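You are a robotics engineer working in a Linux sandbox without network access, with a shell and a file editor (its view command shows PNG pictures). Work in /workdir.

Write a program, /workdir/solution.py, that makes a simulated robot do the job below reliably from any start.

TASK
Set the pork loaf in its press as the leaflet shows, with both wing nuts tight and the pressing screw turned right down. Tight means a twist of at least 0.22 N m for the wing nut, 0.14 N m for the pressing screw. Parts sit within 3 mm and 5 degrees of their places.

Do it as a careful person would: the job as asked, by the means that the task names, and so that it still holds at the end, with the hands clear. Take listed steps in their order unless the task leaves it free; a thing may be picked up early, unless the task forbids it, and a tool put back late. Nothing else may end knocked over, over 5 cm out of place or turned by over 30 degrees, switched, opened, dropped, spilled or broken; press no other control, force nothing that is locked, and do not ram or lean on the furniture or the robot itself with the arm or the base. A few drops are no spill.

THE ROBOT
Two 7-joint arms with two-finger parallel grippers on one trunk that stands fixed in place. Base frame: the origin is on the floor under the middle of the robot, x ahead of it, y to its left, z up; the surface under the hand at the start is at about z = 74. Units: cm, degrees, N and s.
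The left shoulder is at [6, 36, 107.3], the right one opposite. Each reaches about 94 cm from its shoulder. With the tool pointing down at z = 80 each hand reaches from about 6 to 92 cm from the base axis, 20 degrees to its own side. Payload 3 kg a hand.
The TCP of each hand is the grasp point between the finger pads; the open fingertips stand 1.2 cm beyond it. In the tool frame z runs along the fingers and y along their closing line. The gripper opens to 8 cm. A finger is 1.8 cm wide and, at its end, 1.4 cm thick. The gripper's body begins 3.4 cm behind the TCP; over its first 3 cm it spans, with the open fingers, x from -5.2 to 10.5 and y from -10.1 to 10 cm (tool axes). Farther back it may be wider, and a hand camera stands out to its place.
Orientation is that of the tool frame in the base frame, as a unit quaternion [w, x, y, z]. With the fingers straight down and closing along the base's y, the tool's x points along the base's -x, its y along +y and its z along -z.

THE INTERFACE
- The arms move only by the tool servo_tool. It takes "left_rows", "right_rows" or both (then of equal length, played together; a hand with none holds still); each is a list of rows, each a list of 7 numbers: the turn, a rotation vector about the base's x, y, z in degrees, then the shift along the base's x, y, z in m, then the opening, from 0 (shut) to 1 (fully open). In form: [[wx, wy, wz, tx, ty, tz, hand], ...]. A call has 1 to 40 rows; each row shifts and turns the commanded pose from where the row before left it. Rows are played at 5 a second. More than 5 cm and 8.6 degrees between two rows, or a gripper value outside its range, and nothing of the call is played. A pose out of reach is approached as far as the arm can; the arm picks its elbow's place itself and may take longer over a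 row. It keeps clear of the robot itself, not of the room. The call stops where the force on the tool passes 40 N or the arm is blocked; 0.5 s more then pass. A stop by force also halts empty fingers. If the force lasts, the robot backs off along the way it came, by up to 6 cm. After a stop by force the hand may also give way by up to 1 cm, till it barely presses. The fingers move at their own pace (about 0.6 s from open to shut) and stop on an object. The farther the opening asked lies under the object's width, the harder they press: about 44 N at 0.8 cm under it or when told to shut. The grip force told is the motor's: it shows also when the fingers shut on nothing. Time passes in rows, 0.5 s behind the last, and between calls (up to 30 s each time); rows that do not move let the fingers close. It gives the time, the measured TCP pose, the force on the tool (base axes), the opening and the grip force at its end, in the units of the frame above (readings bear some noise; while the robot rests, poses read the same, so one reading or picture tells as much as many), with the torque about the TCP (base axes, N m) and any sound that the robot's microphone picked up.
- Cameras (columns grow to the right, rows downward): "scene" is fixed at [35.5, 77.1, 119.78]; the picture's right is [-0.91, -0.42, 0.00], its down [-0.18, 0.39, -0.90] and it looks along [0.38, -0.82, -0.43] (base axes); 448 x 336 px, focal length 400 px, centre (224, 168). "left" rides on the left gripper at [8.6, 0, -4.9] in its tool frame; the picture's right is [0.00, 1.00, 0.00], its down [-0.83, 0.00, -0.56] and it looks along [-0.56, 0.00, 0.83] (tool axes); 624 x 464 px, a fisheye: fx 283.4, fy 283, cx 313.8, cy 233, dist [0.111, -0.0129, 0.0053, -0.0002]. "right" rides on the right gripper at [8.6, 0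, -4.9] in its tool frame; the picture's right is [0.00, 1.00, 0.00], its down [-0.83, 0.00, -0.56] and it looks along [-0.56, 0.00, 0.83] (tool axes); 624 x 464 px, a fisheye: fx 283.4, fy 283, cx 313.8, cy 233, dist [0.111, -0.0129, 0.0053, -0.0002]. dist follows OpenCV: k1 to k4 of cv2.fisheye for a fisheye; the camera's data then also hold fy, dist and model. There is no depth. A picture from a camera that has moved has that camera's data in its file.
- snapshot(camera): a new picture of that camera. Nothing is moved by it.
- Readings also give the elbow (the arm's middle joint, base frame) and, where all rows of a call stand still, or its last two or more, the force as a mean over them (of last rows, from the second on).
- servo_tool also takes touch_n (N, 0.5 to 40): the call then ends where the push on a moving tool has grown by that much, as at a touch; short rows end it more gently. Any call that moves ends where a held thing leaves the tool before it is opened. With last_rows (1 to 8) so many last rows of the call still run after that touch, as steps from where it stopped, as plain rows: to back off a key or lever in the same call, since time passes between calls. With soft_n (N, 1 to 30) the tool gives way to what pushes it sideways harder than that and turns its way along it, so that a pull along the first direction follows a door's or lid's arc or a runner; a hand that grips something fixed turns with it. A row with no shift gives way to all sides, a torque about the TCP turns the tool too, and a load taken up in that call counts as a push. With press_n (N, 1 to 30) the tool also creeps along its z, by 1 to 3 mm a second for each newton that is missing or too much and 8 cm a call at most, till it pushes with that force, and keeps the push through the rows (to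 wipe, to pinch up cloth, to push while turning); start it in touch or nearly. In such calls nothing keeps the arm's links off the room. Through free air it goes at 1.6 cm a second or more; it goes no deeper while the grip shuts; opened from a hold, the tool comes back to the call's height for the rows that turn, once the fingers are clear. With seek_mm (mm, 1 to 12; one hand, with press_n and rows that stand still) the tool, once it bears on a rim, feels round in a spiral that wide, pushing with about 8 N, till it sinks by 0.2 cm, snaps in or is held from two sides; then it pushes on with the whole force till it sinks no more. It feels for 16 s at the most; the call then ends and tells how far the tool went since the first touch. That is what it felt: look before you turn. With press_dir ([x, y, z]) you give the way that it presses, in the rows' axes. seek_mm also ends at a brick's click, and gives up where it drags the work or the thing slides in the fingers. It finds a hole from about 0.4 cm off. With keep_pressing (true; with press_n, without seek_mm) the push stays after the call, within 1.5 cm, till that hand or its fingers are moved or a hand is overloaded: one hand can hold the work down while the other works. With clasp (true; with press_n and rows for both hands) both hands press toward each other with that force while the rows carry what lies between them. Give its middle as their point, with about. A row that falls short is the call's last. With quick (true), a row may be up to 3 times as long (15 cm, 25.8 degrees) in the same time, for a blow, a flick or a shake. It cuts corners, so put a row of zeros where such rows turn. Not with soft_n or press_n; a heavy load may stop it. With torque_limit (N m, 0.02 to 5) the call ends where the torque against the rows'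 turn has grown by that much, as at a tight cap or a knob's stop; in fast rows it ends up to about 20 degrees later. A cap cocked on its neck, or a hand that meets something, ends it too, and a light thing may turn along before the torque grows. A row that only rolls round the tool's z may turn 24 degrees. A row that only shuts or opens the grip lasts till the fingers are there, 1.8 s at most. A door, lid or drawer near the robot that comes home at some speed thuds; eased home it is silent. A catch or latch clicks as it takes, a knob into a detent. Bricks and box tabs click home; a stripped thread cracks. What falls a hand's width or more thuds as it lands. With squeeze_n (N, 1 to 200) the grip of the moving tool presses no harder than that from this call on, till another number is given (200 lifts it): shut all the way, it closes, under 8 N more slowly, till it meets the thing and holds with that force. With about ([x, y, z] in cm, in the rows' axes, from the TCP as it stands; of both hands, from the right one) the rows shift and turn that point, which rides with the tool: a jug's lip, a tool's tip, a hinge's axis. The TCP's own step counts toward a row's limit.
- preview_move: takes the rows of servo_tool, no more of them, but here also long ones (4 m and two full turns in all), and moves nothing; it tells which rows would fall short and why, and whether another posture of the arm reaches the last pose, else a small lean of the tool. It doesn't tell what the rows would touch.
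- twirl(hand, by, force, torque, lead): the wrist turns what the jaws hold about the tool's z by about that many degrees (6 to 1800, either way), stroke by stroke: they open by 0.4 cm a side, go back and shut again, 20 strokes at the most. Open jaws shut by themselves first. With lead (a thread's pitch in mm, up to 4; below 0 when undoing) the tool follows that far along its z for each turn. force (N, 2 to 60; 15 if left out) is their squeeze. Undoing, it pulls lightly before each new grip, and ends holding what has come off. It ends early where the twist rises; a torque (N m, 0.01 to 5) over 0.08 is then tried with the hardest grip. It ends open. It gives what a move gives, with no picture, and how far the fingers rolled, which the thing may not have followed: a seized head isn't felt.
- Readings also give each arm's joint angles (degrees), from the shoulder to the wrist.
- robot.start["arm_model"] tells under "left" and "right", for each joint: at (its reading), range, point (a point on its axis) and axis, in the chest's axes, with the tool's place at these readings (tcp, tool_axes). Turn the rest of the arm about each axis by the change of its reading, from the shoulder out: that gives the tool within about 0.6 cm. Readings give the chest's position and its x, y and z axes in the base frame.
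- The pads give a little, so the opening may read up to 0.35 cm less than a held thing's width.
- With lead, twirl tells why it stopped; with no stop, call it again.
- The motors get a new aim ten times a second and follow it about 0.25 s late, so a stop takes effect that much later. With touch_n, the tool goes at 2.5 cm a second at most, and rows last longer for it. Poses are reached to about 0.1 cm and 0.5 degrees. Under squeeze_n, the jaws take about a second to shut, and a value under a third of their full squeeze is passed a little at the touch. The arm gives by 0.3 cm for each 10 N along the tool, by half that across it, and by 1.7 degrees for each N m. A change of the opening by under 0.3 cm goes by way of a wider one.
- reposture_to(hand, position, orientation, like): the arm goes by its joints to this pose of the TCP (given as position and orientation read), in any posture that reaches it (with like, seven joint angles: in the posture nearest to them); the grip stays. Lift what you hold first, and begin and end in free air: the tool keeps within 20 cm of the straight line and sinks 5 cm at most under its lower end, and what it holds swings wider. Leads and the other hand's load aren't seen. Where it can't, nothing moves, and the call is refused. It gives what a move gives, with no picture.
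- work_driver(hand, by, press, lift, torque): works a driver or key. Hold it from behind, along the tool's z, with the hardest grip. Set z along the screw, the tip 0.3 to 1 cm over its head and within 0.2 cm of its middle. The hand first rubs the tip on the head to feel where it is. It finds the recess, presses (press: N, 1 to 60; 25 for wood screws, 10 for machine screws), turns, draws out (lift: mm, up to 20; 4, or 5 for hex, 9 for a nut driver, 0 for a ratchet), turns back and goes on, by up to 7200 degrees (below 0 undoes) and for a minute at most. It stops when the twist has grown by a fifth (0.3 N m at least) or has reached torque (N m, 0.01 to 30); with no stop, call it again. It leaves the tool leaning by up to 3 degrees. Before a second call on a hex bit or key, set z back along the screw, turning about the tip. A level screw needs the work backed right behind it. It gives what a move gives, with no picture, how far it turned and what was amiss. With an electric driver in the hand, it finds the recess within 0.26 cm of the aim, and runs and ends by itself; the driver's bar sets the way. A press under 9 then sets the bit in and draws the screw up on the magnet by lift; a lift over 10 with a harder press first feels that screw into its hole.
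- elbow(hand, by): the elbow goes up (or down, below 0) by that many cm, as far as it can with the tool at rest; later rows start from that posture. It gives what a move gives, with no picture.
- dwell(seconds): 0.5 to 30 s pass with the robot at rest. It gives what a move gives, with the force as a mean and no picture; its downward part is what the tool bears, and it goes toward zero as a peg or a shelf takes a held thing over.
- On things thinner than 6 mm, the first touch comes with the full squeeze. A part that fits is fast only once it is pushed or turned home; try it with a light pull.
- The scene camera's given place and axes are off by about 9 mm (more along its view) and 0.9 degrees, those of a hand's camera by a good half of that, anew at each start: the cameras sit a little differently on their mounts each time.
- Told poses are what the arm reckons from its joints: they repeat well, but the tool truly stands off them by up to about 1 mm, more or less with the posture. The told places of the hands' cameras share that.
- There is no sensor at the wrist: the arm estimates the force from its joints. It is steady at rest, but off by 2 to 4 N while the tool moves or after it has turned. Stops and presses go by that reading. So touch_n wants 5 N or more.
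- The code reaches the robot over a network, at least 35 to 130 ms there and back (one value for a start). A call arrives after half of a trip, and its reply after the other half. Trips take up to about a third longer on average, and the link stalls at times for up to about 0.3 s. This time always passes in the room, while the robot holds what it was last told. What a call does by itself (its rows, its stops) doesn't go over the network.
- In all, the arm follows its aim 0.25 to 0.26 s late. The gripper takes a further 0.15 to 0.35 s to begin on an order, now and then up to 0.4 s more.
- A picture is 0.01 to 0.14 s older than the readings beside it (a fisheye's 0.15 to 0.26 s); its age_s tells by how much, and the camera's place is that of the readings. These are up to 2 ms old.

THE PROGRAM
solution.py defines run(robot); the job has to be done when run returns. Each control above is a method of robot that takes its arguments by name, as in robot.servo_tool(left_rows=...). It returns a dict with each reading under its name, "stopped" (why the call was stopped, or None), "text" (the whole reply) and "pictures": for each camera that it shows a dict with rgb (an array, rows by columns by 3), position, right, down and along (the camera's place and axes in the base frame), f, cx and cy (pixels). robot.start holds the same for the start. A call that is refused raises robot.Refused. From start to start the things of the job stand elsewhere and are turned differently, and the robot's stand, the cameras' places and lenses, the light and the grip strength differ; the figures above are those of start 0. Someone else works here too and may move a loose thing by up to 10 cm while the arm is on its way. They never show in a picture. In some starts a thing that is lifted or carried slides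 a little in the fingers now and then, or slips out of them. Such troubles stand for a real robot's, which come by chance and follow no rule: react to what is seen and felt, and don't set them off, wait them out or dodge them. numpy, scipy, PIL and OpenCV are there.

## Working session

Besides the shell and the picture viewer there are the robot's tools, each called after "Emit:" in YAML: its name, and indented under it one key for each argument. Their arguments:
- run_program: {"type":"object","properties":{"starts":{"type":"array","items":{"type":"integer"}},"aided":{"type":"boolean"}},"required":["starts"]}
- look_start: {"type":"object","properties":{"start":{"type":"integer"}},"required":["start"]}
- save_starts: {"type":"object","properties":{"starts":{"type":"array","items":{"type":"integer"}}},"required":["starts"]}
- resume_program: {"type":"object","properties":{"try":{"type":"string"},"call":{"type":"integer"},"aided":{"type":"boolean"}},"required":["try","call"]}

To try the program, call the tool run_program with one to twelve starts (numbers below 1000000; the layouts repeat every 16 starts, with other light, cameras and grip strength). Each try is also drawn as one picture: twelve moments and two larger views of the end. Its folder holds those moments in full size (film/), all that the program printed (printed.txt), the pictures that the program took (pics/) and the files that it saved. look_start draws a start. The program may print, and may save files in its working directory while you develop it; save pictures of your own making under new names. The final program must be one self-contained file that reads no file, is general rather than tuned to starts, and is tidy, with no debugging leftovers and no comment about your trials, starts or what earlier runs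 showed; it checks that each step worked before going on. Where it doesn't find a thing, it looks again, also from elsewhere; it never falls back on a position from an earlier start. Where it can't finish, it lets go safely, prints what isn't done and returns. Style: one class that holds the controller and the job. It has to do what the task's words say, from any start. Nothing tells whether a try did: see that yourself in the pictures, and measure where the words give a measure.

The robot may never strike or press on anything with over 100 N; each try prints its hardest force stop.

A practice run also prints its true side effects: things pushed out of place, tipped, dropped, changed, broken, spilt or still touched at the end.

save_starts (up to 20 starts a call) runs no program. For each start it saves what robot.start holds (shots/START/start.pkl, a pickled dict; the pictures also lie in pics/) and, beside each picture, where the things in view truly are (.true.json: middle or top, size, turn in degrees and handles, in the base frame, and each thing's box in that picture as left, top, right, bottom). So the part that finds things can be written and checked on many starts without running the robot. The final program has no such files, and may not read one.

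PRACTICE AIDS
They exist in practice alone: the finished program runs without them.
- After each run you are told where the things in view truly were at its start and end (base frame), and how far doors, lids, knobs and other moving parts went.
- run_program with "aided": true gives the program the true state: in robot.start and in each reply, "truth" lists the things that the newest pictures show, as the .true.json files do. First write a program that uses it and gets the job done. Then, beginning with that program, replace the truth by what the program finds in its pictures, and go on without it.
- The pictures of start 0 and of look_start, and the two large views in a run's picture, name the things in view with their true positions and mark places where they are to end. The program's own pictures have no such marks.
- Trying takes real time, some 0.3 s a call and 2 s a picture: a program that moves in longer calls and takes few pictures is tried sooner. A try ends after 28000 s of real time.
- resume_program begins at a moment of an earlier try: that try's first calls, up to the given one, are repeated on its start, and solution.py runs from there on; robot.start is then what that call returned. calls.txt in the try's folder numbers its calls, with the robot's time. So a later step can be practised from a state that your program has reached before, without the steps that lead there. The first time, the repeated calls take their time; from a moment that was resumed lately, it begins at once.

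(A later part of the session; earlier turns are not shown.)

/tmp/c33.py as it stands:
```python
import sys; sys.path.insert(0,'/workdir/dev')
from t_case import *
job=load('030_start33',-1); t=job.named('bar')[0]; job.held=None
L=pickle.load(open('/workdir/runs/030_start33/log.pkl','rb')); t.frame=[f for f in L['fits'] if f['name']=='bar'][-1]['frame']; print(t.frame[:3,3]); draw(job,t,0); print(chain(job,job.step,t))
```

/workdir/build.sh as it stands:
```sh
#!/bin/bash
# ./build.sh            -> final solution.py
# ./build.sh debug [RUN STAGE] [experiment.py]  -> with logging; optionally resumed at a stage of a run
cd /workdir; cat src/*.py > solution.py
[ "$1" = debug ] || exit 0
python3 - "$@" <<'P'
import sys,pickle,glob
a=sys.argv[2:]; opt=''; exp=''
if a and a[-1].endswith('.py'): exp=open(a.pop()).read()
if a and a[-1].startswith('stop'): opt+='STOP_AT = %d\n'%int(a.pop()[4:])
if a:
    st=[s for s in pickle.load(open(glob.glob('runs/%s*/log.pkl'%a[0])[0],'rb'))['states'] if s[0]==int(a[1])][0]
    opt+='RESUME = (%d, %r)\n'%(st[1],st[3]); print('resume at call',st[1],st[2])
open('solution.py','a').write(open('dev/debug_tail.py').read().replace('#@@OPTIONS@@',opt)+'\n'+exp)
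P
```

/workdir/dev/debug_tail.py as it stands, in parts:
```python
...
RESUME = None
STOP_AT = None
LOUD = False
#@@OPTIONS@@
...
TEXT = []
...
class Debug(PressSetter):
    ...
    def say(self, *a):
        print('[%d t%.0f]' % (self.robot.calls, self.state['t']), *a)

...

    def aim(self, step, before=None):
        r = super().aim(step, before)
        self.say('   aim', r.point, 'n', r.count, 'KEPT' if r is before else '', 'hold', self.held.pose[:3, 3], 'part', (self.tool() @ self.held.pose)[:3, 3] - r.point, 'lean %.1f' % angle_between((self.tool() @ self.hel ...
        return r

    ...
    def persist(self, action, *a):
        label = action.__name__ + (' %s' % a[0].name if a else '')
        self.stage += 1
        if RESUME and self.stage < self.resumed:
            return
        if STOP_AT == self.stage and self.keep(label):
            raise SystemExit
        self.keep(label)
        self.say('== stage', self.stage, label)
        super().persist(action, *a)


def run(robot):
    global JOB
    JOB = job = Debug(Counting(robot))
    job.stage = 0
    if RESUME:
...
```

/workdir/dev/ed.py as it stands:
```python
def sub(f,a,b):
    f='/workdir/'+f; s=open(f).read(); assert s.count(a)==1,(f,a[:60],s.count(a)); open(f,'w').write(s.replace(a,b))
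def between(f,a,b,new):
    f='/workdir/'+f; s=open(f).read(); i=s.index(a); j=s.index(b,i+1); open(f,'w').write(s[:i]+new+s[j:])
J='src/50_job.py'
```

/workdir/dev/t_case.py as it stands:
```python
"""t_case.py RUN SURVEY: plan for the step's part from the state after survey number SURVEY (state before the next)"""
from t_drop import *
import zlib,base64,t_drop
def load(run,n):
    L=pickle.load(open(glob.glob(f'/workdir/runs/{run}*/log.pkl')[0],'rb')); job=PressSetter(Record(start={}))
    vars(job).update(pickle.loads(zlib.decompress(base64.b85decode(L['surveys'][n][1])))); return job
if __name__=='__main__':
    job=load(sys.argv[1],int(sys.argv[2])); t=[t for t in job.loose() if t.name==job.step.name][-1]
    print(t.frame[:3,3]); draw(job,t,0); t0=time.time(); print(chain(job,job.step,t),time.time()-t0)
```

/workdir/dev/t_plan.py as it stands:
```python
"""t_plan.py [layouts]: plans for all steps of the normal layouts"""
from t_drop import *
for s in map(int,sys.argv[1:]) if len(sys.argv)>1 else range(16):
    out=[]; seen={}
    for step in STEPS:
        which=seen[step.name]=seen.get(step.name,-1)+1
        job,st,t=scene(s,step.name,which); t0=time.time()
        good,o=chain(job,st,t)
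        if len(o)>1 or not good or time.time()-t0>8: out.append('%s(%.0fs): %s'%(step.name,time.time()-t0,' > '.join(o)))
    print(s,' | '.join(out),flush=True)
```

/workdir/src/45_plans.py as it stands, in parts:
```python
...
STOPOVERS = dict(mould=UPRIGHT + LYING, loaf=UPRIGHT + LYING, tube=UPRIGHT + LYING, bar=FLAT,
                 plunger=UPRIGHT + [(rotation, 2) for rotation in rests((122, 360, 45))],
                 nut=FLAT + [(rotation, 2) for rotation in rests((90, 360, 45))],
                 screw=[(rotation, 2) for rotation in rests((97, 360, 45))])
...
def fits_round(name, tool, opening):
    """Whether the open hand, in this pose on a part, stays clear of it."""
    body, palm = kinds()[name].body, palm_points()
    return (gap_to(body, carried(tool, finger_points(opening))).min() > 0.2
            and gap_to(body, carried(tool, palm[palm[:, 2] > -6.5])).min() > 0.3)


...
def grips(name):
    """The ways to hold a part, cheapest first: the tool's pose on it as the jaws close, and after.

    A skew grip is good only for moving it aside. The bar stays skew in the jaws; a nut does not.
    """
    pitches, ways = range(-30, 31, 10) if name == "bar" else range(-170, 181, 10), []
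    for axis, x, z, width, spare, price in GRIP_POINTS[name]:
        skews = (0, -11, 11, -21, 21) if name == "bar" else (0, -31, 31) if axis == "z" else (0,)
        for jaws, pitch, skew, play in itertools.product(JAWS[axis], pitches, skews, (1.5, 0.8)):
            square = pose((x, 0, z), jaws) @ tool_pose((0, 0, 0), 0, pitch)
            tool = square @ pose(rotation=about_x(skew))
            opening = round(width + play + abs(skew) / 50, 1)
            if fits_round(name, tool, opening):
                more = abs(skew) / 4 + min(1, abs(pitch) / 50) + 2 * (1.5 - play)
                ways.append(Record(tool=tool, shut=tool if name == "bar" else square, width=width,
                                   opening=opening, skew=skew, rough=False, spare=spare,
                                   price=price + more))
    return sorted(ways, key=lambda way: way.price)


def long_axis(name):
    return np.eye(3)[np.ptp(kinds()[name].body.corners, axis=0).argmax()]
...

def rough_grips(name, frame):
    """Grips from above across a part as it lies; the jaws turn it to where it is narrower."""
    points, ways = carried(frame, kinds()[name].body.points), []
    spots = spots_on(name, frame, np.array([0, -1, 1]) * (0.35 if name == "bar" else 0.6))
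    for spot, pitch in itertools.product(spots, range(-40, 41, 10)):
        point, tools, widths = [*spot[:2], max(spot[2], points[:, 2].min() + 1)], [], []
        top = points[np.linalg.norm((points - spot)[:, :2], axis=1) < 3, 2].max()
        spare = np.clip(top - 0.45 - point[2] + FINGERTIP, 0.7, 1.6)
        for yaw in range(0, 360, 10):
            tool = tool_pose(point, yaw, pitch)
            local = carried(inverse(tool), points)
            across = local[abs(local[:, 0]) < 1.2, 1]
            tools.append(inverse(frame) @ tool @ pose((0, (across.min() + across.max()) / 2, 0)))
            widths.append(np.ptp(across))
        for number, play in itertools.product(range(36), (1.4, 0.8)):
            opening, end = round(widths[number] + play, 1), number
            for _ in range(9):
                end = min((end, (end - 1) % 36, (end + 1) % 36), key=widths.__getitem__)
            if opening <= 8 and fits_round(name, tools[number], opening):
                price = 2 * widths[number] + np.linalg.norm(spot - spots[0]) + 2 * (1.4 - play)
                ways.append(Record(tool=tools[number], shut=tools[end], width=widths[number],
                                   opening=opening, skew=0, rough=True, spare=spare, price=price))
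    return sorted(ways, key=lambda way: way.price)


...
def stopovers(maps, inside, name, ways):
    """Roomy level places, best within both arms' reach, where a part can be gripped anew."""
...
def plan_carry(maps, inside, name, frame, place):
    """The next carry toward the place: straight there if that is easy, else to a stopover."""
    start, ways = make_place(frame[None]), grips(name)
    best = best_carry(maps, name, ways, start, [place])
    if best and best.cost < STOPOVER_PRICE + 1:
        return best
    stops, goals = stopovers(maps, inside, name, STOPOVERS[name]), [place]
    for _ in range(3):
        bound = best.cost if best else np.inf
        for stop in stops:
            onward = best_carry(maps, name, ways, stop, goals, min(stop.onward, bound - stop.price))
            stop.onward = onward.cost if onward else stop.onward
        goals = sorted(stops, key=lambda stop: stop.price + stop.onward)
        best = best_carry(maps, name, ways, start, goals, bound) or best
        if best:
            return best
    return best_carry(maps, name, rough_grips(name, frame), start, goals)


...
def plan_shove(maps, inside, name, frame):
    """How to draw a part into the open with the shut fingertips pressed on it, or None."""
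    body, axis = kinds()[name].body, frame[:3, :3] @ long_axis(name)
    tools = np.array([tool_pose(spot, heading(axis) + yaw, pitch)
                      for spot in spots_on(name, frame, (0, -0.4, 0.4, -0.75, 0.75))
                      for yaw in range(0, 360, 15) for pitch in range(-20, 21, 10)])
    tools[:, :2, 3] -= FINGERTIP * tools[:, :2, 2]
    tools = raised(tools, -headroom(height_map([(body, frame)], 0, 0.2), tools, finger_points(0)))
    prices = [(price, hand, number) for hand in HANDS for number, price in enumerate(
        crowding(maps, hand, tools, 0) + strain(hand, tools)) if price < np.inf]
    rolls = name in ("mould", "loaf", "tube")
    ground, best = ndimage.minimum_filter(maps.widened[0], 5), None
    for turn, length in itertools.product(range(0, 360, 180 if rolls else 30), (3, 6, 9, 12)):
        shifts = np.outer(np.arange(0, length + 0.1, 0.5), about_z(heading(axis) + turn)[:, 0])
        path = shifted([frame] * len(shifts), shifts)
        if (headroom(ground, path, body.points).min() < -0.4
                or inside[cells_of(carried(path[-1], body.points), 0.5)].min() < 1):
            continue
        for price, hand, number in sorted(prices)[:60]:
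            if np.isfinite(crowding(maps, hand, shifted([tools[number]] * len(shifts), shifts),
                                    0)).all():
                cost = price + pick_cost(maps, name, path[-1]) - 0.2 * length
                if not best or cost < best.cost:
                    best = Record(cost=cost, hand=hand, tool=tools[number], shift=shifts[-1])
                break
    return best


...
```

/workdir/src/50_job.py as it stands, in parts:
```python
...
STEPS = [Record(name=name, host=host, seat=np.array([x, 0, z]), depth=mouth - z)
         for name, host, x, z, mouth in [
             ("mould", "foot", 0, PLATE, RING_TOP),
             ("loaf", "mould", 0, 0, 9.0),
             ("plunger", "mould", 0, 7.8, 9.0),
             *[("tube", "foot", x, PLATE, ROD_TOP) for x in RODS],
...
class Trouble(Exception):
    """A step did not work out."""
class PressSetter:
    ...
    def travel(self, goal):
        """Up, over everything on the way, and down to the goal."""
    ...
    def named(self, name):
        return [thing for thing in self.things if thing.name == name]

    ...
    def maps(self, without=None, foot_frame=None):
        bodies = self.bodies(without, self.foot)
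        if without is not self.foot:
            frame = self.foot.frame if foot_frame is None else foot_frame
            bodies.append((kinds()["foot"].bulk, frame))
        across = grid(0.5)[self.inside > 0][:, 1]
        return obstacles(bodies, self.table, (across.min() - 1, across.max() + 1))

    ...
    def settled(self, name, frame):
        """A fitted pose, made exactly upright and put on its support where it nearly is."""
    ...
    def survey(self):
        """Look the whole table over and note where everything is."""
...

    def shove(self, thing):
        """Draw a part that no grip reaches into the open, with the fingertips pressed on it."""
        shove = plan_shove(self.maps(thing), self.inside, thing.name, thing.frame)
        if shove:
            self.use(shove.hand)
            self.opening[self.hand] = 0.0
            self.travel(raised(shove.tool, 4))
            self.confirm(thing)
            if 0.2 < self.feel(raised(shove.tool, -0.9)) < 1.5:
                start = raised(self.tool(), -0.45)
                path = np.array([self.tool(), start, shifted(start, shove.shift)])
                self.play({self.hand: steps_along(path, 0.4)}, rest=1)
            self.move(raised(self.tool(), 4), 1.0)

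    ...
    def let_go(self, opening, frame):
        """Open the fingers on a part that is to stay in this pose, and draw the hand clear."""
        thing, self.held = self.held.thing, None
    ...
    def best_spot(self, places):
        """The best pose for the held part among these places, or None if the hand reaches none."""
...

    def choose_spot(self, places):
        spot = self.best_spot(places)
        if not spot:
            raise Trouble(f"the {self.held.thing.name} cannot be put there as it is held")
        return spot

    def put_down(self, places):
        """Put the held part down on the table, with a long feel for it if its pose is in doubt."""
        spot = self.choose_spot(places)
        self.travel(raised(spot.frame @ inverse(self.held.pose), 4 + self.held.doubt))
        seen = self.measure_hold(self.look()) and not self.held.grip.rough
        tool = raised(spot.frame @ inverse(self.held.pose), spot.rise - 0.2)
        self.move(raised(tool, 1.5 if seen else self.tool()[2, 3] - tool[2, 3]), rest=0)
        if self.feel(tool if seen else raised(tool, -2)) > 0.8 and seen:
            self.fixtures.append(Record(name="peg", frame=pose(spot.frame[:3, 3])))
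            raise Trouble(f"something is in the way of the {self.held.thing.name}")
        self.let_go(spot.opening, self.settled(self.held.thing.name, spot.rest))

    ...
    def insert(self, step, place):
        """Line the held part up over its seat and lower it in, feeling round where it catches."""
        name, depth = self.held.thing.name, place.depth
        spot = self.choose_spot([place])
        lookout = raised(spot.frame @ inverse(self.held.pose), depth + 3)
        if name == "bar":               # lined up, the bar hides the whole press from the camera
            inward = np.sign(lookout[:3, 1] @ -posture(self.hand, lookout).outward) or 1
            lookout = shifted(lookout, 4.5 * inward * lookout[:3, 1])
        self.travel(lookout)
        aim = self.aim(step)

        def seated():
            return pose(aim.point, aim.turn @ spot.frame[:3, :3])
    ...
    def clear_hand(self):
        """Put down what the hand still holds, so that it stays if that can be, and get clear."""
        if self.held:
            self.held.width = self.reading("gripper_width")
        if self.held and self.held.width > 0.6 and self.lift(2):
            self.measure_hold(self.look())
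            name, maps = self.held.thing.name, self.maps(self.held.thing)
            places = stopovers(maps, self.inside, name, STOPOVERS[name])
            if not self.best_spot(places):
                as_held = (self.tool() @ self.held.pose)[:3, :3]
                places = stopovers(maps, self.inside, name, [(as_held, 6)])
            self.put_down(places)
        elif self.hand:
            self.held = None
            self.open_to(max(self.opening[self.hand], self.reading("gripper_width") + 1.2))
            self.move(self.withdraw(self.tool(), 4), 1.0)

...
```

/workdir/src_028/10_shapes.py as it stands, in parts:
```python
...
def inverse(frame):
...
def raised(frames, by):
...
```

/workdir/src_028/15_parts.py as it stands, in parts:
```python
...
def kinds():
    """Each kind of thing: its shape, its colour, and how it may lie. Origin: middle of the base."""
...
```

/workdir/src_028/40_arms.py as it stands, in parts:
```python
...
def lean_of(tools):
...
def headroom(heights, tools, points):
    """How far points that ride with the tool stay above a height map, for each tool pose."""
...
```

```bash
cd /workdir && python3 - <<'E'
import sys; sys.path.insert(0,'dev')
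from ed import *
P='src/45_plans.py'
sub(P,'''def rough_grips(name, frame):
    """Grips from above across a part as it lies; the jaws turn it to where it is narrower."""
''','''def may_slide(maps, name, frames):
    """Whether a part can be pushed through these poses without running into anything."""
    ground = ndimage.minimum_filter(maps.widened[0], 5)
    return headroom(ground, frames, kinds()[name].body.points) > -0.4


def rough_grips(maps, name, frame):
    """Grips from above across a part as it lies; the jaws turn it to where it is narrower."""
''')
between(P,'''        for number, play in itertools.product(range(36), (1.4, 0.8)):''','''    return sorted(ways, key=lambda way: way.price)


def best_pick''','''        ends = np.arange(36)
        for _ in range(9):
            ends = np.array([min((end, (end - 1) % 36, (end + 1) % 36), key=widths.__getitem__)
                             for end in ends])
        turned_to = np.array([frame @ tool @ inverse(tools[end]) for tool, end in zip(tools, ends)])
        for number, play in itertools.product(
                np.flatnonzero(may_slide(maps, name, raised(turned_to, 0.3))), (1.4, 0.8)):
            tool, width = tools[number], widths[number]
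            if width + play <= 8 and fits_round(name, tool, round(width + play, 1)):
                price = 2 * width + np.linalg.norm(spot - spots[0]) + 2 * (1.4 - play)
                ways.append(Record(tool=tool, shut=tools[ends[number]], width=width, skew=0,
                                   opening=round(width + play, 1), rough=True, spare=spare,
                                   price=price))
''')
sub(P,'rough_grips(name, frame), start','rough_grips(maps, name, frame), start')
sub(P,'''    rolls = name in ("mould", "loaf", "tube")
    ground, best = ndimage.minimum_filter(maps.widened[0], 5), None
''','''    rolls, best = name in ("mould", "loaf", "tube"), None
''')
sub(P,'''        if (headroom(ground, path, body.points).min() < -0.4
''','''        if (not may_slide(maps, name, path).all()
''')
sub(P,'''    """Whether a part can be pushed through these poses without running into anything."""''','''    """For each pose, whether a part can be pushed into it without running into anything."""''')
D='dev/debug_tail.py'
sub(D,"""        self.say('== stage', self.stage, label)
""","""        self.say('== stage', self.stage, label)
        if AFTER and self.stage == self.resumed:
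            self.robot.calls, self.hand, self.step, first = *AFTER, a[0], [1]
            inner = action
            def action(*a):
                if first and first.pop(): raise Trouble('resumed after a drop')
                inner(*a)
""")
sub(D,"STOP_AT = None\n","STOP_AT = AFTER = None\n")
sub(D,"    def aim(self, step","""    def shove(self, thing):
        self.say(' SHOVE', thing.name, thing.frame[:3, 3])
        super().shove(thing)

    def aim(self, step""")
sub('build.sh',"if a and a[-1].startswith('stop')","if a and a[-1].startswith('after'): c,h=a.pop()[5:].split(','); opt+='AFTER = (%s, %r)\\n'%(c,h)\nif a and a[-1].startswith('stop')")
E
cd dev; OMP_NUM_THREADS=1 python3 t_case.py 030_start37 -1 > /tmp/p0.txt 2>&1 & cd /workdir/dev; OMP_NUM_THREADS=1 python3 /tmp/c33.py; wait; cat /tmp/p0.txt; cd ..; cp dev/x_drop.py dev/x_drop2.py; sed -i "s/^WHICH = .*/WHICH = ('nut', 'screw')/" dev/x_drop2.py; ./build.sh debug 030_start33 7 after336,right dev/x_drop2.py
```

```text
[ 72.77 -14.27  74.66]
(True, ['r2/7 c33 T0 r1.0 ROUGH6.0', 'r0/0 c1 T0 w2.8'])
[57.2  10.58 74.75]
(True, ['r31/60 c31 T180 ROUGH2.0', 'l0/0 c0 T0 r0.8 w1.8']) 6.977926254272461
resume at call 326 install bar
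```

Emit:
resume_program:
  try: "030_start33"
  call: 336
  aided: true

```text
start 33: the program ran to its end; ended at 1794 s after 492 calls; force stops 0; side effects: gio loaf was dropped, not set down; gio mould was dropped, not set down; gio yoke was dropped, not set down; picture: runs/031_start33/film.png
truly, at the start (base frame, cm): press foot middle [75.3, -6.9, 82.0], turned 40.0 degrees; steel mould middle [76.2, 18.2, 79.3], turned -112.0 degrees; wrapped pork loaf middle [86.4, 29.4, 78.7], turned 55.0 degrees; press plunger middle [75.7, 32.9, 76.3], turned 6.0 degrees; cross bar middle [84.1, -32.9, 76.2], turned 41.0 degrees; spacer tube middle [70.0, 11.5, 80.8], turned -90.0 degrees; spacer tube middle [82.0, 11.5, 80.8], turned -90.0 degrees; wing nut middle [67.3, -40.5, 75.9], turned 151.0 degrees; wing nut middle [62.6, -47.4, 75.1], turned 165.0 degrees; pressing screw middle [70.2, -32.5, 77.8], turned 177.0 degrees; bamboo board middle [76.0, 22.0, 75.9], turned -90.0 degrees
truly, at the end (base frame, cm): press foot middle [67.3, -6.7, 82.0], turned 55.0 degrees; steel mould middle [67.3, -6.7, 79.7], turned -118.0 degrees; press plunger middle [67.3, -6.7, 84.5], turned -30.0 degrees; cross bar middle [67.3, -6.8, 87.8], turned 55.0 degrees; spacer tube middle [63.3, -12.4, 81.2], turned -41.0 degrees; spacer tube middle [71.4, -1.0, 81.2], turned 157.0 degrees; wing nut middle [69.6, -2.9, 76.3], turned -62.0 degrees; wing nut middle [63.3, -12.4, 89.5], turned 109.0 degrees; pressing screw middle [70.2, -32.5, 77.8], turned 177.0 degrees
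[336 s7] trouble: resumed after a drop
[375 s7] trouble: the bar cannot be put there as it is held
[438 s8] trouble: forced drop of the nut
[611 s10] trouble: forced drop of the nut
[638 s10] trouble: not found: nut
[665 s10] trouble: not found: nut
[691 s10] trouble: no nut was seen that a hand could take
[717 s10] trouble: no nut was seen that a hand could take
[744 s10] trouble: no nut was seen that a hand could take
[771 s10] trouble: no nut was seen that a hand could take
[797 s10] trouble: no nut was seen that a hand could take
[823 s10] trouble: no nut was seen that a hand could take
[828 s10] not done: put the nut in place; tighten the nut; put the screw in place; tighten the screw; move the hands clear
```

```bash
cd /workdir; cat > dev/short.sh <<'E'
#!/bin/bash
# short.sh RUN : picks, drops, surveys (dropped part only), troubles
grep -v "^      fit\|STROKE\|play {'touch\|  aim\|elbow [lr]\|picked\|  shut\|MISS\|TEXT\|survey v" /workdir/runs/$1*/log.txt | sed 's/F\[.*//; s/  */ /g' | cut -c1-${2:-150}
E
chmod +x dev/short.sh; dev/short.sh 031_start33 | head -42; grep -A14 "pick bar.*ROUGH" runs/031_start33/log.txt | grep "hold\|shut" | cut -c1-150
```

```text
[326 t769] == stage 7 install bar
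trouble: resumed after a drop
[368 t814] TRUTH [([72.7, -14.3, 75.2], [17.6, 2.8, 1.2])] foot [[67.5, -6.8, 82.0]]
[368 t814] pick bar right cost 31.0 lean 6 grip [3.05 0.03 0.67] 6.027272684202188 skew 0 ROUGH final False
 SLID#1 v15 hold bar first 0.41 best 0.80 of 4 d[ 0.36 -0.03 0.54]
trouble: the bar cannot be put there as it is held
[381 t870] letgo bar part [59.5 21.49 74.07] seat [59.5 21.5 74. ] r p[59.53 18.32 75.73] 
[409 t911] TRUTH [] foot []
[409 t911] pick bar left cost 0.5 lean 0 grip [0. 0. 1.4] 2.8 skew 0 final True
[424 t950] play {'press_n': 9, 'seek_mm': 3, 'press_dir': [0, 0, -1]} l p[67.26 -6.8 88.52] 
[425 t951] letgo bar part [67.32 -6.81 87.27] seat [67.38 -6.83 87.21] l p[67.28 -6.82 88.52] 
[428 t954] == stage 8 install nut
[428 t954] pick nut right cost 0.4 lean 0 grip [0. 0. 1.85] 4.15 skew 0 final True
[438 t979] DROPPED nut 3/14 r p[ 65.67 -29.01 84.66] 
trouble: forced drop of the nut
[464 t1017] TRUTH [([66.3, -33.6, 75.9], [4.2, 1.8, 2.3]), ([62.6, -47.4, 75.1], [4.2, 1.8, 2.3])] foot [[67.3, -6.7, 82.0]]
[464 t1017] pick nut right cost 1.0 lean 0 grip [0. 0. 1.85] 4.15 skew 0 final True
[476 t1062] letgo nut part [ 63.3 -12.29 89.18] seat [ 63.31 -12.35 89.12] r p[ 63.34 -12.33 91.33] 
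[479 t1066] == stage 9 turn_home nut
[602 t1290] tight nut left -0.01
[602 t1290] == stage 10 install nut
[602 t1290] pick nut right cost 6.5 lean 30 grip [0. 0. 1.85] 4.15 skew 0 final True
[611 t1316] DROPPED nut 29/34 r p[71.26 -2.57 94. ] 
trouble: forced drop of the nut
[638 t1358] TRUTH [([69.6, -2.9, 76.3], [4.2, 1.8, 2.3]), ([63.3, -12.4, 89.5], [4.2, 1.8, 2.3])] foot [[67.3, -6.7, 82.0]]
trouble: not found: nut
[665 t1415] TRUTH [([69.6, -2.9, 76.3], [4.2, 1.8, 2.3]), ([63.3, -12.4, 89.5], [4.2, 1.8, 2.3])] foot [[67.3, -6.7, 82.0]]
trouble: not found: nut
[691 t1470] TRUTH [([69.6, -2.9, 76.3], [4.2, 1.8, 2.3]), ([63.3, -12.4, 89.5], [4.2, 1.8, 2.3])] foot [[67.3, -6.7, 82.0]]
trouble: no nut was seen that a hand could take
[717 t1523] TRUTH [([69.6, -2.9, 76.3], [4.2, 1.8, 2.3]), ([63.3, -12.4, 89.5], [4.2, 1.8, 2.3])] foot [[67.3, -6.7, 82.0]]
trouble: no nut was seen that a hand could take
[744 t1581] TRUTH [([69.6, -2.9, 76.3], [4.2, 1.8, 2.3]), ([63.3, -12.4, 89.5], [4.2, 1.8, 2.3])] foot [[67.3, -6.7, 82.0]]
trouble: no nut was seen that a hand could take
[771 t1638] TRUTH [([69.6, -2.9, 76.3], [4.2, 1.8, 2.3]), ([63.3, -12.4, 89.5], [4.2, 1.8, 2.3])] foot [[67.3, -6.7, 82.0]]
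trouble: no nut was seen that a hand could take
[797 t1695] TRUTH [([69.6, -2.9, 76.3], [4.2, 1.8, 2.3]), ([63.3, -12.4, 89.5], [4.2, 1.8, 2.3])] foot [[67.3, -6.7, 82.0]]
[797 t1695] SHOVE nut [69.64 -2.94 75.23]
trouble: no nut was seen that a hand could take
[823 t1763] TRUTH [([69.6, -2.9, 76.3], [4.2, 1.8, 2.3]), ([63.3, -12.4, 89.5], [4.2, 1.8, 2.3])] foot [[67.3, -6.7, 82.0]]
[823 t1763] SHOVE nut [69.57 -2.89 75.32]
trouble: no nut was seen that a hand could take
[373 t853]    shut r p[ 71.04 -16.68  76.31] F[ 8.2 -3.7  0.7] Tz-0.74 w3.72 G35
      SLID#1 v15 hold bar first 0.41 best 0.80 of 4 d[ 0.36 -0.03  0.54]
      fit#2 v16 hold bar first 0.84 best 0.85 of 4 d[0.05 0.06 0.09]
      fit#3 v17 hold bar first 0.86 best 0.86 of 4 d[0.03 0.02 0.02]
```

```bash
cd /workdir && python3 - <<'E'
import sys; sys.path.insert(0,'dev')
from ed import *
between(J,'    def choose_spot(self','        self.travel(raised(spot.frame @ inverse(self.held.pose), 4 + self','''    def put_down(self, places=()):
        """Put the held part down at one of these places, else wherever and however it can stay."""
        thing, spot = self.held.thing, self.best_spot(places)
        for ways in (STOPOVERS[thing.name], [((self.tool() @ self.held.pose)[:3, :3], 6)]):
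            spot = spot or self.best_spot(
                stopovers(self.maps(thing), self.inside, thing.name, ways))
        if not spot:
            raise Trouble(f"the {thing.name} cannot be put down as it is held")
''')
sub(J,'''            raise Trouble(f"something is in the way of the {self.held.thing.name}")
        self.let_go(spot.opening, self.settled(self.held.thing.name, spot.rest))''','''            raise Trouble(f"something is in the way of the {thing.name}")
        self.let_go(spot.opening, self.settled(thing.name, spot.rest))''')
sub(J,'''        spot = self.choose_spot([place])
''','''        spot = self.best_spot([place])
        if not spot:
            raise Trouble(f"the {name} cannot be put in as it is held")
''')
between(J,'''            name, maps = self.held.thing.name, self.maps(self.held.thing)
''','''        elif self.hand:
            self.held = None''','''            self.put_down()
''')
E
cat > dev/x_shove.py <<'E'
def EXPERIMENT(job):
    job.robot.calls, job.hand, job.step, job.stage = 336, 'right', STEPS[5], 7
    job.clear_hand(); job.survey()
    for thing in [job.named('bar')[0], job.named('nut')[0]]:
        s = plan_shove(job.maps(thing), job.inside, thing.name, thing.frame)
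        job.say('PLAN', thing.name, s and (s.hand, s.tool[:3, 3], lean_of(s.tool), s.shift, s.cost))
        job.shove(thing)
    job.survey()
E
./build.sh debug 030_start33 7 dev/x_shove.py; sed -n '/def put_down/,/def seat_of/p;/def clear_hand/,/def lower_load/p' src/50_job.py
```

```text
resume at call 326 install bar
    def put_down(self, places=()):
        """Put the held part down at one of these places, else wherever and however it can stay."""
        thing, spot = self.held.thing, self.best_spot(places)
        for ways in (STOPOVERS[thing.name], [((self.tool() @ self.held.pose)[:3, :3], 6)]):
            spot = spot or self.best_spot(
                stopovers(self.maps(thing), self.inside, thing.name, ways))
        if not spot:
            raise Trouble(f"the {thing.name} cannot be put down as it is held")
        self.travel(raised(spot.frame @ inverse(self.held.pose), 4 + self.held.doubt))
        seen = self.measure_hold(self.look()) and not self.held.grip.rough
        tool = raised(spot.frame @ inverse(self.held.pose), spot.rise - 0.2)
        self.move(raised(tool, 1.5 if seen else self.tool()[2, 3] - tool[2, 3]), rest=0)
        if self.feel(tool if seen else raised(tool, -2)) > 0.8 and seen:
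            self.fixtures.append(Record(name="peg", frame=pose(spot.frame[:3, 3])))
            raise Trouble(f"something is in the way of the {thing.name}")
        self.let_go(spot.opening, self.settled(thing.name, spot.rest))

    def seat_of(self, step):
    def clear_hand(self):
        """Put down what the hand still holds, so that it stays if that can be, and get clear."""
        if self.held:
            self.held.width = self.reading("gripper_width")
        if self.held and self.held.width > 0.6 and self.lift(2):
            self.measure_hold(self.look())
            self.put_down()
        elif self.hand:
            self.held = None
            self.open_to(max(self.opening[self.hand], self.reading("gripper_width") + 1.2))
            self.move(self.withdraw(self.tool(), 4), 1.0)

    def lower_load(self):
```

Emit:
resume_program:
  try: "030_start33"
  call: 336
  aided: true

```text
start 33: the program ran to its end; ended at 914 s after 67 calls; force stops 0; side effects: gio loaf was dropped, not set down; gio mould was dropped, not set down; gio yoke was dropped, not set down; picture: runs/032_start33/film.png
truly, at the start (base frame, cm): press foot middle [75.3, -6.9, 82.0], turned 40.0 degrees; steel mould middle [76.2, 18.2, 79.3], turned -112.0 degrees; wrapped pork loaf middle [86.4, 29.4, 78.7], turned 55.0 degrees; press plunger middle [75.7, 32.9, 76.3], turned 6.0 degrees; cross bar middle [84.1, -32.9, 76.2], turned 41.0 degrees; spacer tube middle [70.0, 11.5, 80.8], turned -90.0 degrees; spacer tube middle [82.0, 11.5, 80.8], turned -90.0 degrees; wing nut middle [67.3, -40.5, 75.9], turned 151.0 degrees; wing nut middle [62.6, -47.4, 75.1], turned 165.0 degrees; pressing screw middle [70.2, -32.5, 77.8], turned 177.0 degrees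; bamboo board middle [76.0, 22.0, 75.9], turned -90.0 degrees
truly, at the end (base frame, cm): press foot middle [67.5, -6.8, 82.0], turned 54.0 degrees; steel mould middle [67.5, -6.8, 79.7], turned -119.0 degrees; press plunger middle [67.4, -6.9, 84.5], turned -29.0 degrees; cross bar middle [81.2, -15.9, 75.3], turned 50.0 degrees; spacer tube middle [63.4, -12.4, 81.2], turned -42.0 degrees; spacer tube middle [71.6, -1.1, 81.2], turned 157.0 degrees; wing nut middle [67.3, -40.5, 75.9], turned 151.0 degrees; wing nut middle [59.7, -43.1, 75.1], turned 175.0 degrees; pressing screw middle [70.2, -32.5, 77.8], turned 177.0 degrees; bamboo board middle [76.0, 22.0, 75.9], turned -90.0 degrees
```

```bash
cd /workdir; grep -v "^      fit\|elbow [lr]" runs/032_start33/log.txt | sed 's/boa[^]]*\]//g; s/lea\[[^]]*\]//; s/ peg[^]]*\]//g; s/ rac[^]]*\]//' | cut -c1-200
```

```text
[368 t814] survey v0 24s table 74.00    foo[67.5 -6.7 82. ] bar[ 72.8 -14.2  75.2]T4 nut[ 62.6 -47.4  75.1] nut[ 67.4 -40.4  75.9] scr[ 70.3 -32.4  77.8]
[368 t814] PLAN bar ('right', array([ 70.38, -16.94,  77.4 ]), np.float64(9.999999999999975), array([ 8.77, -2.04,  0.  ]), np.float64(-1.2713743268409505))
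[368 t814]  SHOVE bar [ 72.76 -14.21  74.61]
[371 t852]    play {'touch_n': 7.0} r p[ 70.36 -17.01  77.54] F[-1.4 -1.7  0.7] Tz0.05 w0.00 stopped in row 13 (right hand): the force on the tool changed by as much as was asked; the commanded pose n
[373 t860] PLAN nut ('right', array([ 62.62, -47.41,  77.47]), np.float64(0.0), array([-3.04, 11.61,  0.  ]), np.float64(-2.3921577173467576))
[373 t860]  SHOVE nut [ 62.62 -47.41  74.  ]
[376 t868]    play {'touch_n': 7.0} r p[ 62.67 -47.36  77.61] F[-1.4 -0.3  1.5] Tz0.12 w0.00 stopped in row 12 (right hand): the force on the tool changed by as much as was asked; the commanded pose n
[403 t913] survey v16 33s table 74.00    foo[67.6 -6.7 82. ] bar[ 81.3 -15.8  75.3]T6 nut[ 59.8 -43.   75.1] nut[ 67.4 -40.4  75.9] scr[ 70.3 -32.4  77.8]
[403 t913] end, cpu 72
```

```bash
cd /workdir && ./build.sh && awk 'length>100 {print FILENAME": "FNR}' solution.py; python3 -m pyflakes solution.py 2>&1 | head; python3 -c "import ast;ast.parse(open('solution.py').read())"; cd dev; (OMP_NUM_THREADS=1 python3 t_plan.py 0 1 2 3 4 5 6 7 > /tmp/p0.txt 2>&1 & OMP_NUM_THREADS=1 python3 t_plan.py 8 9 10 11 12 13 14 15 > /tmp/p1.txt 2>&1; wait; cat /tmp/p0.txt /tmp/p1.txt | grep -v "^[0-9]* $"); cd ..; rm -rf src_033; cp -r src src_033
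```

```text
python3.13: No module named pyflakes
0 screw(9s): r4/13 c47 T97 r0.9 w5.2 > r7/7 c30 T97 r0.8 w5.2 > r37/60 c15 T0 w5.2
4 bar(2s): l18/11 c20 T0 r0.7 w2.8 > l0/0 c0 T0 w2.8
7 mould(3s): l19/30 c13 T0 w5.8 > r0/0 c0 T0 w5.8
14 loaf(21s): l10/14 c30 T90 w4.8 > l40/50 c18 T0 r3.3 w4.8 | bar(2s): r9/11 c13 T0 r0.7 w2.8 > r0/0 c0 T0 w2.8
```

Emit:
run_program:
  starts: [48,62,52,55,50,51]

```text
start 48: the program ran to its end; ended at 1206 s after 597 calls; force stops 1, the hardest at 40 N; side effects: none; picture: runs/033_start48/film.png
truly, at the start (base frame, cm): press foot middle [63.9, -1.7, 82.0], turned 24.0 degrees; steel mould middle [75.9, 24.0, 79.3], turned 18.0 degrees; wrapped pork loaf middle [80.3, 35.6, 78.7], turned -158.0 degrees; press plunger middle [56.0, 35.2, 75.9], turned 47.0 degrees; cross bar middle [72.0, -24.6, 75.4], turned 90.0 degrees; spacer tube middle [64.4, 18.0, 80.8], turned -90.0 degrees; spacer tube middle [76.4, 18.0, 80.8], turned -90.0 degrees; wing nut middle [55.7, -27.3, 75.1], turned 36.0 degrees; wing nut middle [71.8, -37.3, 75.9], turned -168.0 degrees; pressing screw middle [63.4, -13.4, 75.4], turned 152.0 degrees; bamboo board middle [71.0, -31.0, 75.7], turned -90.0 degrees; bamboo board middle [70.4, 28.5, 75.9], turned -90.0 degrees
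truly, at the end (base frame, cm): press foot middle [63.4, -0.5, 82.0], turned 24.0 degrees; steel mould middle [63.4, -0.6, 79.7], turned -160.0 degrees; wrapped pork loaf middle [63.6, -0.5, 79.1], turned 137.0 degrees; press plunger middle [63.5, -0.5, 84.5], turned -70.0 degrees; cross bar middle [63.4, -0.5, 87.8], turned 23.0 degrees; spacer tube middle [57.0, -3.4, 81.2], turned -115.0 degrees; spacer tube middle [69.8, 2.3, 81.2], turned 51.0 degrees; wing nut middle [69.8, 2.3, 89.5], turned -56.0 degrees; wing nut middle [57.0, -3.3, 89.5], turned 130.0 degrees; pressing screw middle [63.4, -0.5, 89.0], turned -166.0 degrees; bamboo board middle [70.4, 28.5, 75.9], turned -90.0 degrees; bamboo board middle [71.0, -31.0, 75.7], turned -90.0 degrees
trouble: the foot did not slide: stopped in row 6 (right hand): the force on the tool passed its limit at 40 N (the readings are from after the stop); the commanded pose is now the measured one
trouble: the arm was stopped: stopped in row 9 (left hand): the held thing left the tool; the commanded pose is now the measured one
done: the loaf is in the press, and the nuts and the screw are tight

start 62: the program ran to its end; ended at 1307 s after 596 calls; force stops 0; side effects: none; picture: runs/033_start62/film.png
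truly, at the start (base frame, cm): press foot middle [77.2, 8.0, 82.0], turned 87.0 degrees; steel mould middle [76.7, 47.0, 79.3], turned -60.0 degrees; wrapped pork loaf middle [90.0, 36.8, 76.4], turned -89.0 degrees; press plunger middle [57.2, 44.5, 76.0], turned 165.0 degrees; cross bar middle [71.4, -27.5, 75.9], turned 95.0 degrees; spacer tube middle [63.9, 28.4, 80.8], turned -94.0 degrees; spacer tube middle [75.9, 27.5, 80.8], turned -94.0 degrees; wing nut middle [74.0, -14.9, 75.9], turned -82.0 degrees; wing nut middle [57.8, -23.2, 75.9], turned -65.0 degrees; pressing screw middle [67.1, -8.4, 77.8], turned 50.0 degrees; bamboo board middle [70.7, 38.4, 75.9], turned -94.0 degrees; bamboo board middle [70.1, -21.8, 75.7], turned -100.0 degrees
truly, at the end (base frame, cm): press foot middle [67.7, 7.0, 82.0], turned 129.0 degrees; steel mould middle [67.7, 7.0, 79.7], turned -113.0 degrees; press plunger middle [67.6, 7.1, 84.5], turned -96.0 degrees; cross bar middle [67.8, 7.0, 87.8], turned 129.0 degrees; spacer tube middle [63.2, 12.4, 81.2], turned -110.0 degrees; spacer tube middle [72.0, 1.6, 81.2], turned -114.0 degrees; wing nut middle [63.3, 12.5, 89.5], turned -49.0 degrees; wing nut middle [72.1, 1.6, 89.5], turned -66.0 degrees; pressing screw middle [67.8, 7.0, 89.0], turned 79.0 degrees; bamboo board middle [70.1, -21.7, 75.7], turned -100.0 degrees; bamboo board middle [70.7, 38.4, 75.9], turned -94.0 degrees
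done: the loaf is in the press, and the nuts and the screw are tight

start 52: the program ran to its end; ended at 1148 s after 582 calls; force stops 0; side effects: none; picture: runs/033_start52/film.png
truly, at the start (base frame, cm): press foot middle [69.3, 17.2, 82.0], turned -176.0 degrees; steel mould middle [80.2, 47.4, 79.3], turned 38.0 degrees; wrapped pork loaf middle [71.2, 51.5, 78.7], turned -174.0 degrees; press plunger middle [58.5, 36.0, 76.3], turned -179.0 degrees; cross bar middle [58.0, -29.2, 75.2], turned 102.0 degrees; spacer tube middle [64.4, 34.6, 80.8], turned -84.0 degrees; spacer tube middle [76.3, 35.7, 80.8], turned -84.0 degrees; wing nut middle [59.3, 7.7, 75.1], turned -141.0 degrees; wing nut middle [67.4, -25.0, 75.9], turned 17.0 degrees; pressing screw middle [72.8, 2.7, 78.2], turned 168.0 degrees; bamboo board middle [72.8, -13.5, 75.7], turned -94.0 degrees
truly, at the end (base frame, cm): press foot middle [62.4, 14.7, 82.0], turned 156.0 degrees; steel mould middle [62.3, 14.7, 79.7], turned 28.0 degrees; press plunger middle [62.3, 14.7, 84.5], turned -83.0 degrees; cross bar middle [62.4, 14.8, 87.8], turned 156.0 degrees; spacer tube middle [68.7, 11.8, 81.2], turned -100.0 degrees; spacer tube middle [56.0, 17.6, 81.2], turned -100.0 degrees; wing nut middle [68.8, 11.9, 89.5], turned 91.0 degrees; wing nut middle [56.0, 17.6, 89.5], turned -36.0 degrees; pressing screw middle [62.4, 14.8, 89.0], turned 115.0 degrees
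trouble: things near the foot are not where they were
done: the loaf is in the press, and the nuts and the screw are tight

start 55: the program ran to its end; ended at 677 s after 310 calls; force stops 0; side effects: none; picture: runs/033_start55/film.png
truly, at the start (base frame, cm): press foot middle [66.9, -7.5, 82.0], turned 140.0 degrees; steel mould middle [88.2, 27.6, 79.0], turned 82.0 degrees; wrapped pork loaf middle [74.0, 20.4, 78.7], turned 86.0 degrees; press plunger middle [86.6, -6.3, 75.5], turned -153.0 degrees; cross bar middle [84.3, -45.7, 76.1], turned -83.0 degrees; spacer tube middle [66.7, 13.0, 80.8], turned -94.0 degrees; spacer tube middle [78.7, 12.2, 80.8], turned -94.0 degrees; wing nut middle [75.9, -41.5, 75.9], turned -109.0 degrees; wing nut middle [66.2, -49.1, 75.9], turned 163.0 degrees; pressing screw middle [67.6, -24.8, 77.8], turned -151.0 degrees; bamboo board middle [73.4, 23.1, 75.9], turned -94.0 degrees; bamboo board middle [76.9, -37.4, 75.7], turned -86.0 degrees
truly, at the end (base frame, cm): press foot middle [66.5, -0.8, 82.0], turned 172.0 degrees; steel mould middle [66.5, -0.8, 79.7], turned 38.0 degrees; wrapped pork loaf middle [66.4, -0.7, 79.1], turned 124.0 degrees; press plunger middle [86.5, 0.7, 75.5], turned -151.0 degrees; cross bar middle [84.3, -45.7, 76.1], turned -83.0 degrees; spacer tube middle [66.7, 13.0, 80.8], turned -94.0 degrees; spacer tube middle [78.7, 12.2, 80.8], turned -94.0 degrees; wing nut middle [75.9, -41.5, 75.9], turned -109.0 degrees; wing nut middle [66.2, -49.1, 75.9], turned 163.0 degrees; pressing screw middle [67.6, -24.8, 77.8], turned -151.0 degrees
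trouble: the arm was stopped: stopped in row 7 (right hand): the held thing left the tool; the commanded pose is now the measured one
trouble: things near the plunger are not where they were
trouble: no plunger was seen that a hand could take
trouble: no plunger was seen that a hand could take
trouble: no plunger was seen that a hand could take
trouble: no plunger was seen that a hand could take
trouble: no plunger was seen that a hand could take
trouble: no plunger was seen that a hand could take
trouble: no plunger was seen that a hand could take
not done: put the plunger in place; put the tube in place; put the tube in place; put the bar in place; put the nut in place; tighten the nut; put the nut in place; tighten the nut; put the screw in place; tighten the screw; move the hands clear

start 50: the program ran to its end; ended at 966 s after 480 calls; force stops 0; side effects: none; picture: runs/033_start50/film.png
truly, at the start (base frame, cm): press foot middle [68.7, -2.9, 82.0], turned 168.0 degrees; steel mould middle [55.2, 32.2, 78.5], turned -164.0 degrees; wrapped pork loaf middle [83.3, 34.8, 78.7], turned -171.0 degrees; press plunger middle [68.1, 36.8, 76.3], turned 133.0 degrees; cross bar middle [73.2, -46.6, 75.7], turned 106.0 degrees; spacer tube middle [66.1, 17.2, 80.8], turned -93.0 degrees; spacer tube middle [78.1, 16.5, 80.8], turned -93.0 degrees; wing nut middle [62.4, -34.3, 75.9], turned 81.0 degrees; wing nut middle [65.7, -38.7, 75.9], turned -112.0 degrees; pressing screw middle [64.6, -16.0, 77.8], turned 58.0 degrees; bamboo board middle [72.7, 27.3, 75.9], turned -93.0 degrees; bamboo board middle [72.1, -32.4, 75.7], turned -97.0 degrees
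truly, at the end (base frame, cm): press foot middle [68.7, -3.0, 82.0], turned 168.0 degrees; steel mould middle [68.7, -3.0, 79.7], turned -179.0 degrees; press plunger middle [68.6, -3.1, 84.5], turned 20.0 degrees; cross bar middle [68.7, -2.9, 87.8], turned -13.0 degrees; spacer tube middle [75.5, -4.5, 81.2], turned -72.0 degrees; spacer tube middle [61.8, -1.4, 81.2], turned -110.0 degrees; wing nut middle [75.5, -4.5, 89.5], turned 118.0 degrees; wing nut middle [61.8, -1.5, 89.5], turned -58.0 degrees; pressing screw middle [68.7, -2.9, 89.0], turned 77.0 degrees; bamboo board middle [72.1, -32.4, 75.7], turned -97.0 degrees; bamboo board middle [72.7, 27.3, 75.9], turned -93.0 degrees
done: the loaf is in the press, and the nuts and the screw are tight

start 51: the program ran to its end; ended at 1395 s after 650 calls; force stops 0; side effects: none; picture: runs/033_start51/film.png
truly, at the start (base frame, cm): press foot middle [63.6, -1.2, 82.0], turned -87.0 degrees; steel mould middle [79.9, 26.3, 79.3], turned -35.0 degrees; wrapped pork loaf middle [82.8, 40.5, 78.7], turned -155.0 degrees; press plunger middle [62.4, 33.6, 76.3], turned -147.0 degrees; cross bar middle [55.4, -33.8, 75.1], turned 126.0 degrees; spacer tube middle [66.2, 17.9, 80.8], turned -86.0 degrees; spacer tube middle [78.2, 18.7, 80.8], turned -86.0 degrees; wing nut middle [69.6, -34.1, 75.9], turned -154.0 degrees; wing nut middle [68.0, -47.7, 75.9], turned -102.0 degrees; pressing screw middle [54.7, -19.8, 77.0], turned 168.0 degrees; bamboo board middle [70.4, -33.9, 75.7], turned -80.0 degrees; bamboo board middle [71.5, 28.8, 75.9], turned -86.0 degrees
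truly, at the end (base frame, cm): press foot middle [63.6, -1.3, 82.0], turned -87.0 degrees; steel mould middle [63.6, -1.2, 79.7], turned -20.0 degrees; press plunger middle [63.6, -1.2, 84.5], turned 40.0 degrees; cross bar middle [63.7, -1.3, 87.8], turned -87.0 degrees; spacer tube middle [63.9, -8.2, 81.2], turned -110.0 degrees; spacer tube middle [63.3, 5.8, 81.2], turned -105.0 degrees; wing nut middle [63.3, 5.7, 89.5], turned 131.0 degrees; wing nut middle [63.9, -8.3, 89.5], turned -58.0 degrees; pressing screw middle [63.7, -1.3, 89.0], turned -109.0 degrees; bamboo board middle [70.4, -33.9, 75.7], turned -80.0 degrees; bamboo board middle [71.5, 28.8, 75.9], turned -86.0 degrees
trouble: the loaf has slipped from the fingers
trouble: the arm was stopped: stopped in row 22 (left hand): the held thing left the tool; the commanded pose is now the measured one
trouble: things near the plunger are not where they were
done: the loaf is in the press, and the nuts and the screw are tight
```

```bash
cd /workdir; ls runs/033_start55; head -3 runs/033_start55/calls.txt | cut -c1-200; grep -n "stopped\|left the" runs/033_start55/calls.txt | cut -c1-160 | head -30; sed -n 28,45p runs/033_start48/calls.txt | cut -c1-200
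```

```text
calls.txt
film
film.png
pics
printed.txt
solution.py
1 2.4 s servo_tool
2 2.5 s snapshot
3 2.7 s snapshot
28 69.6 s servo_tool
29 72.6 s servo_tool
30 73.6 s servo_tool
31 75.2 s servo_tool
32 77.0 s servo_tool
33 78.1 s servo_tool
34 81.1 s servo_tool
35 81.9 s servo_tool
36 84.0 s servo_tool
37 88.7 s servo_tool
38 91.0 s servo_tool
39 91.1 s snapshot
40 91.3 s snapshot
41 93.3 s servo_tool
42 93.4 s snapshot
43 93.5 s snapshot
44 97.2 s servo_tool
45 97.2 s snapshot
```

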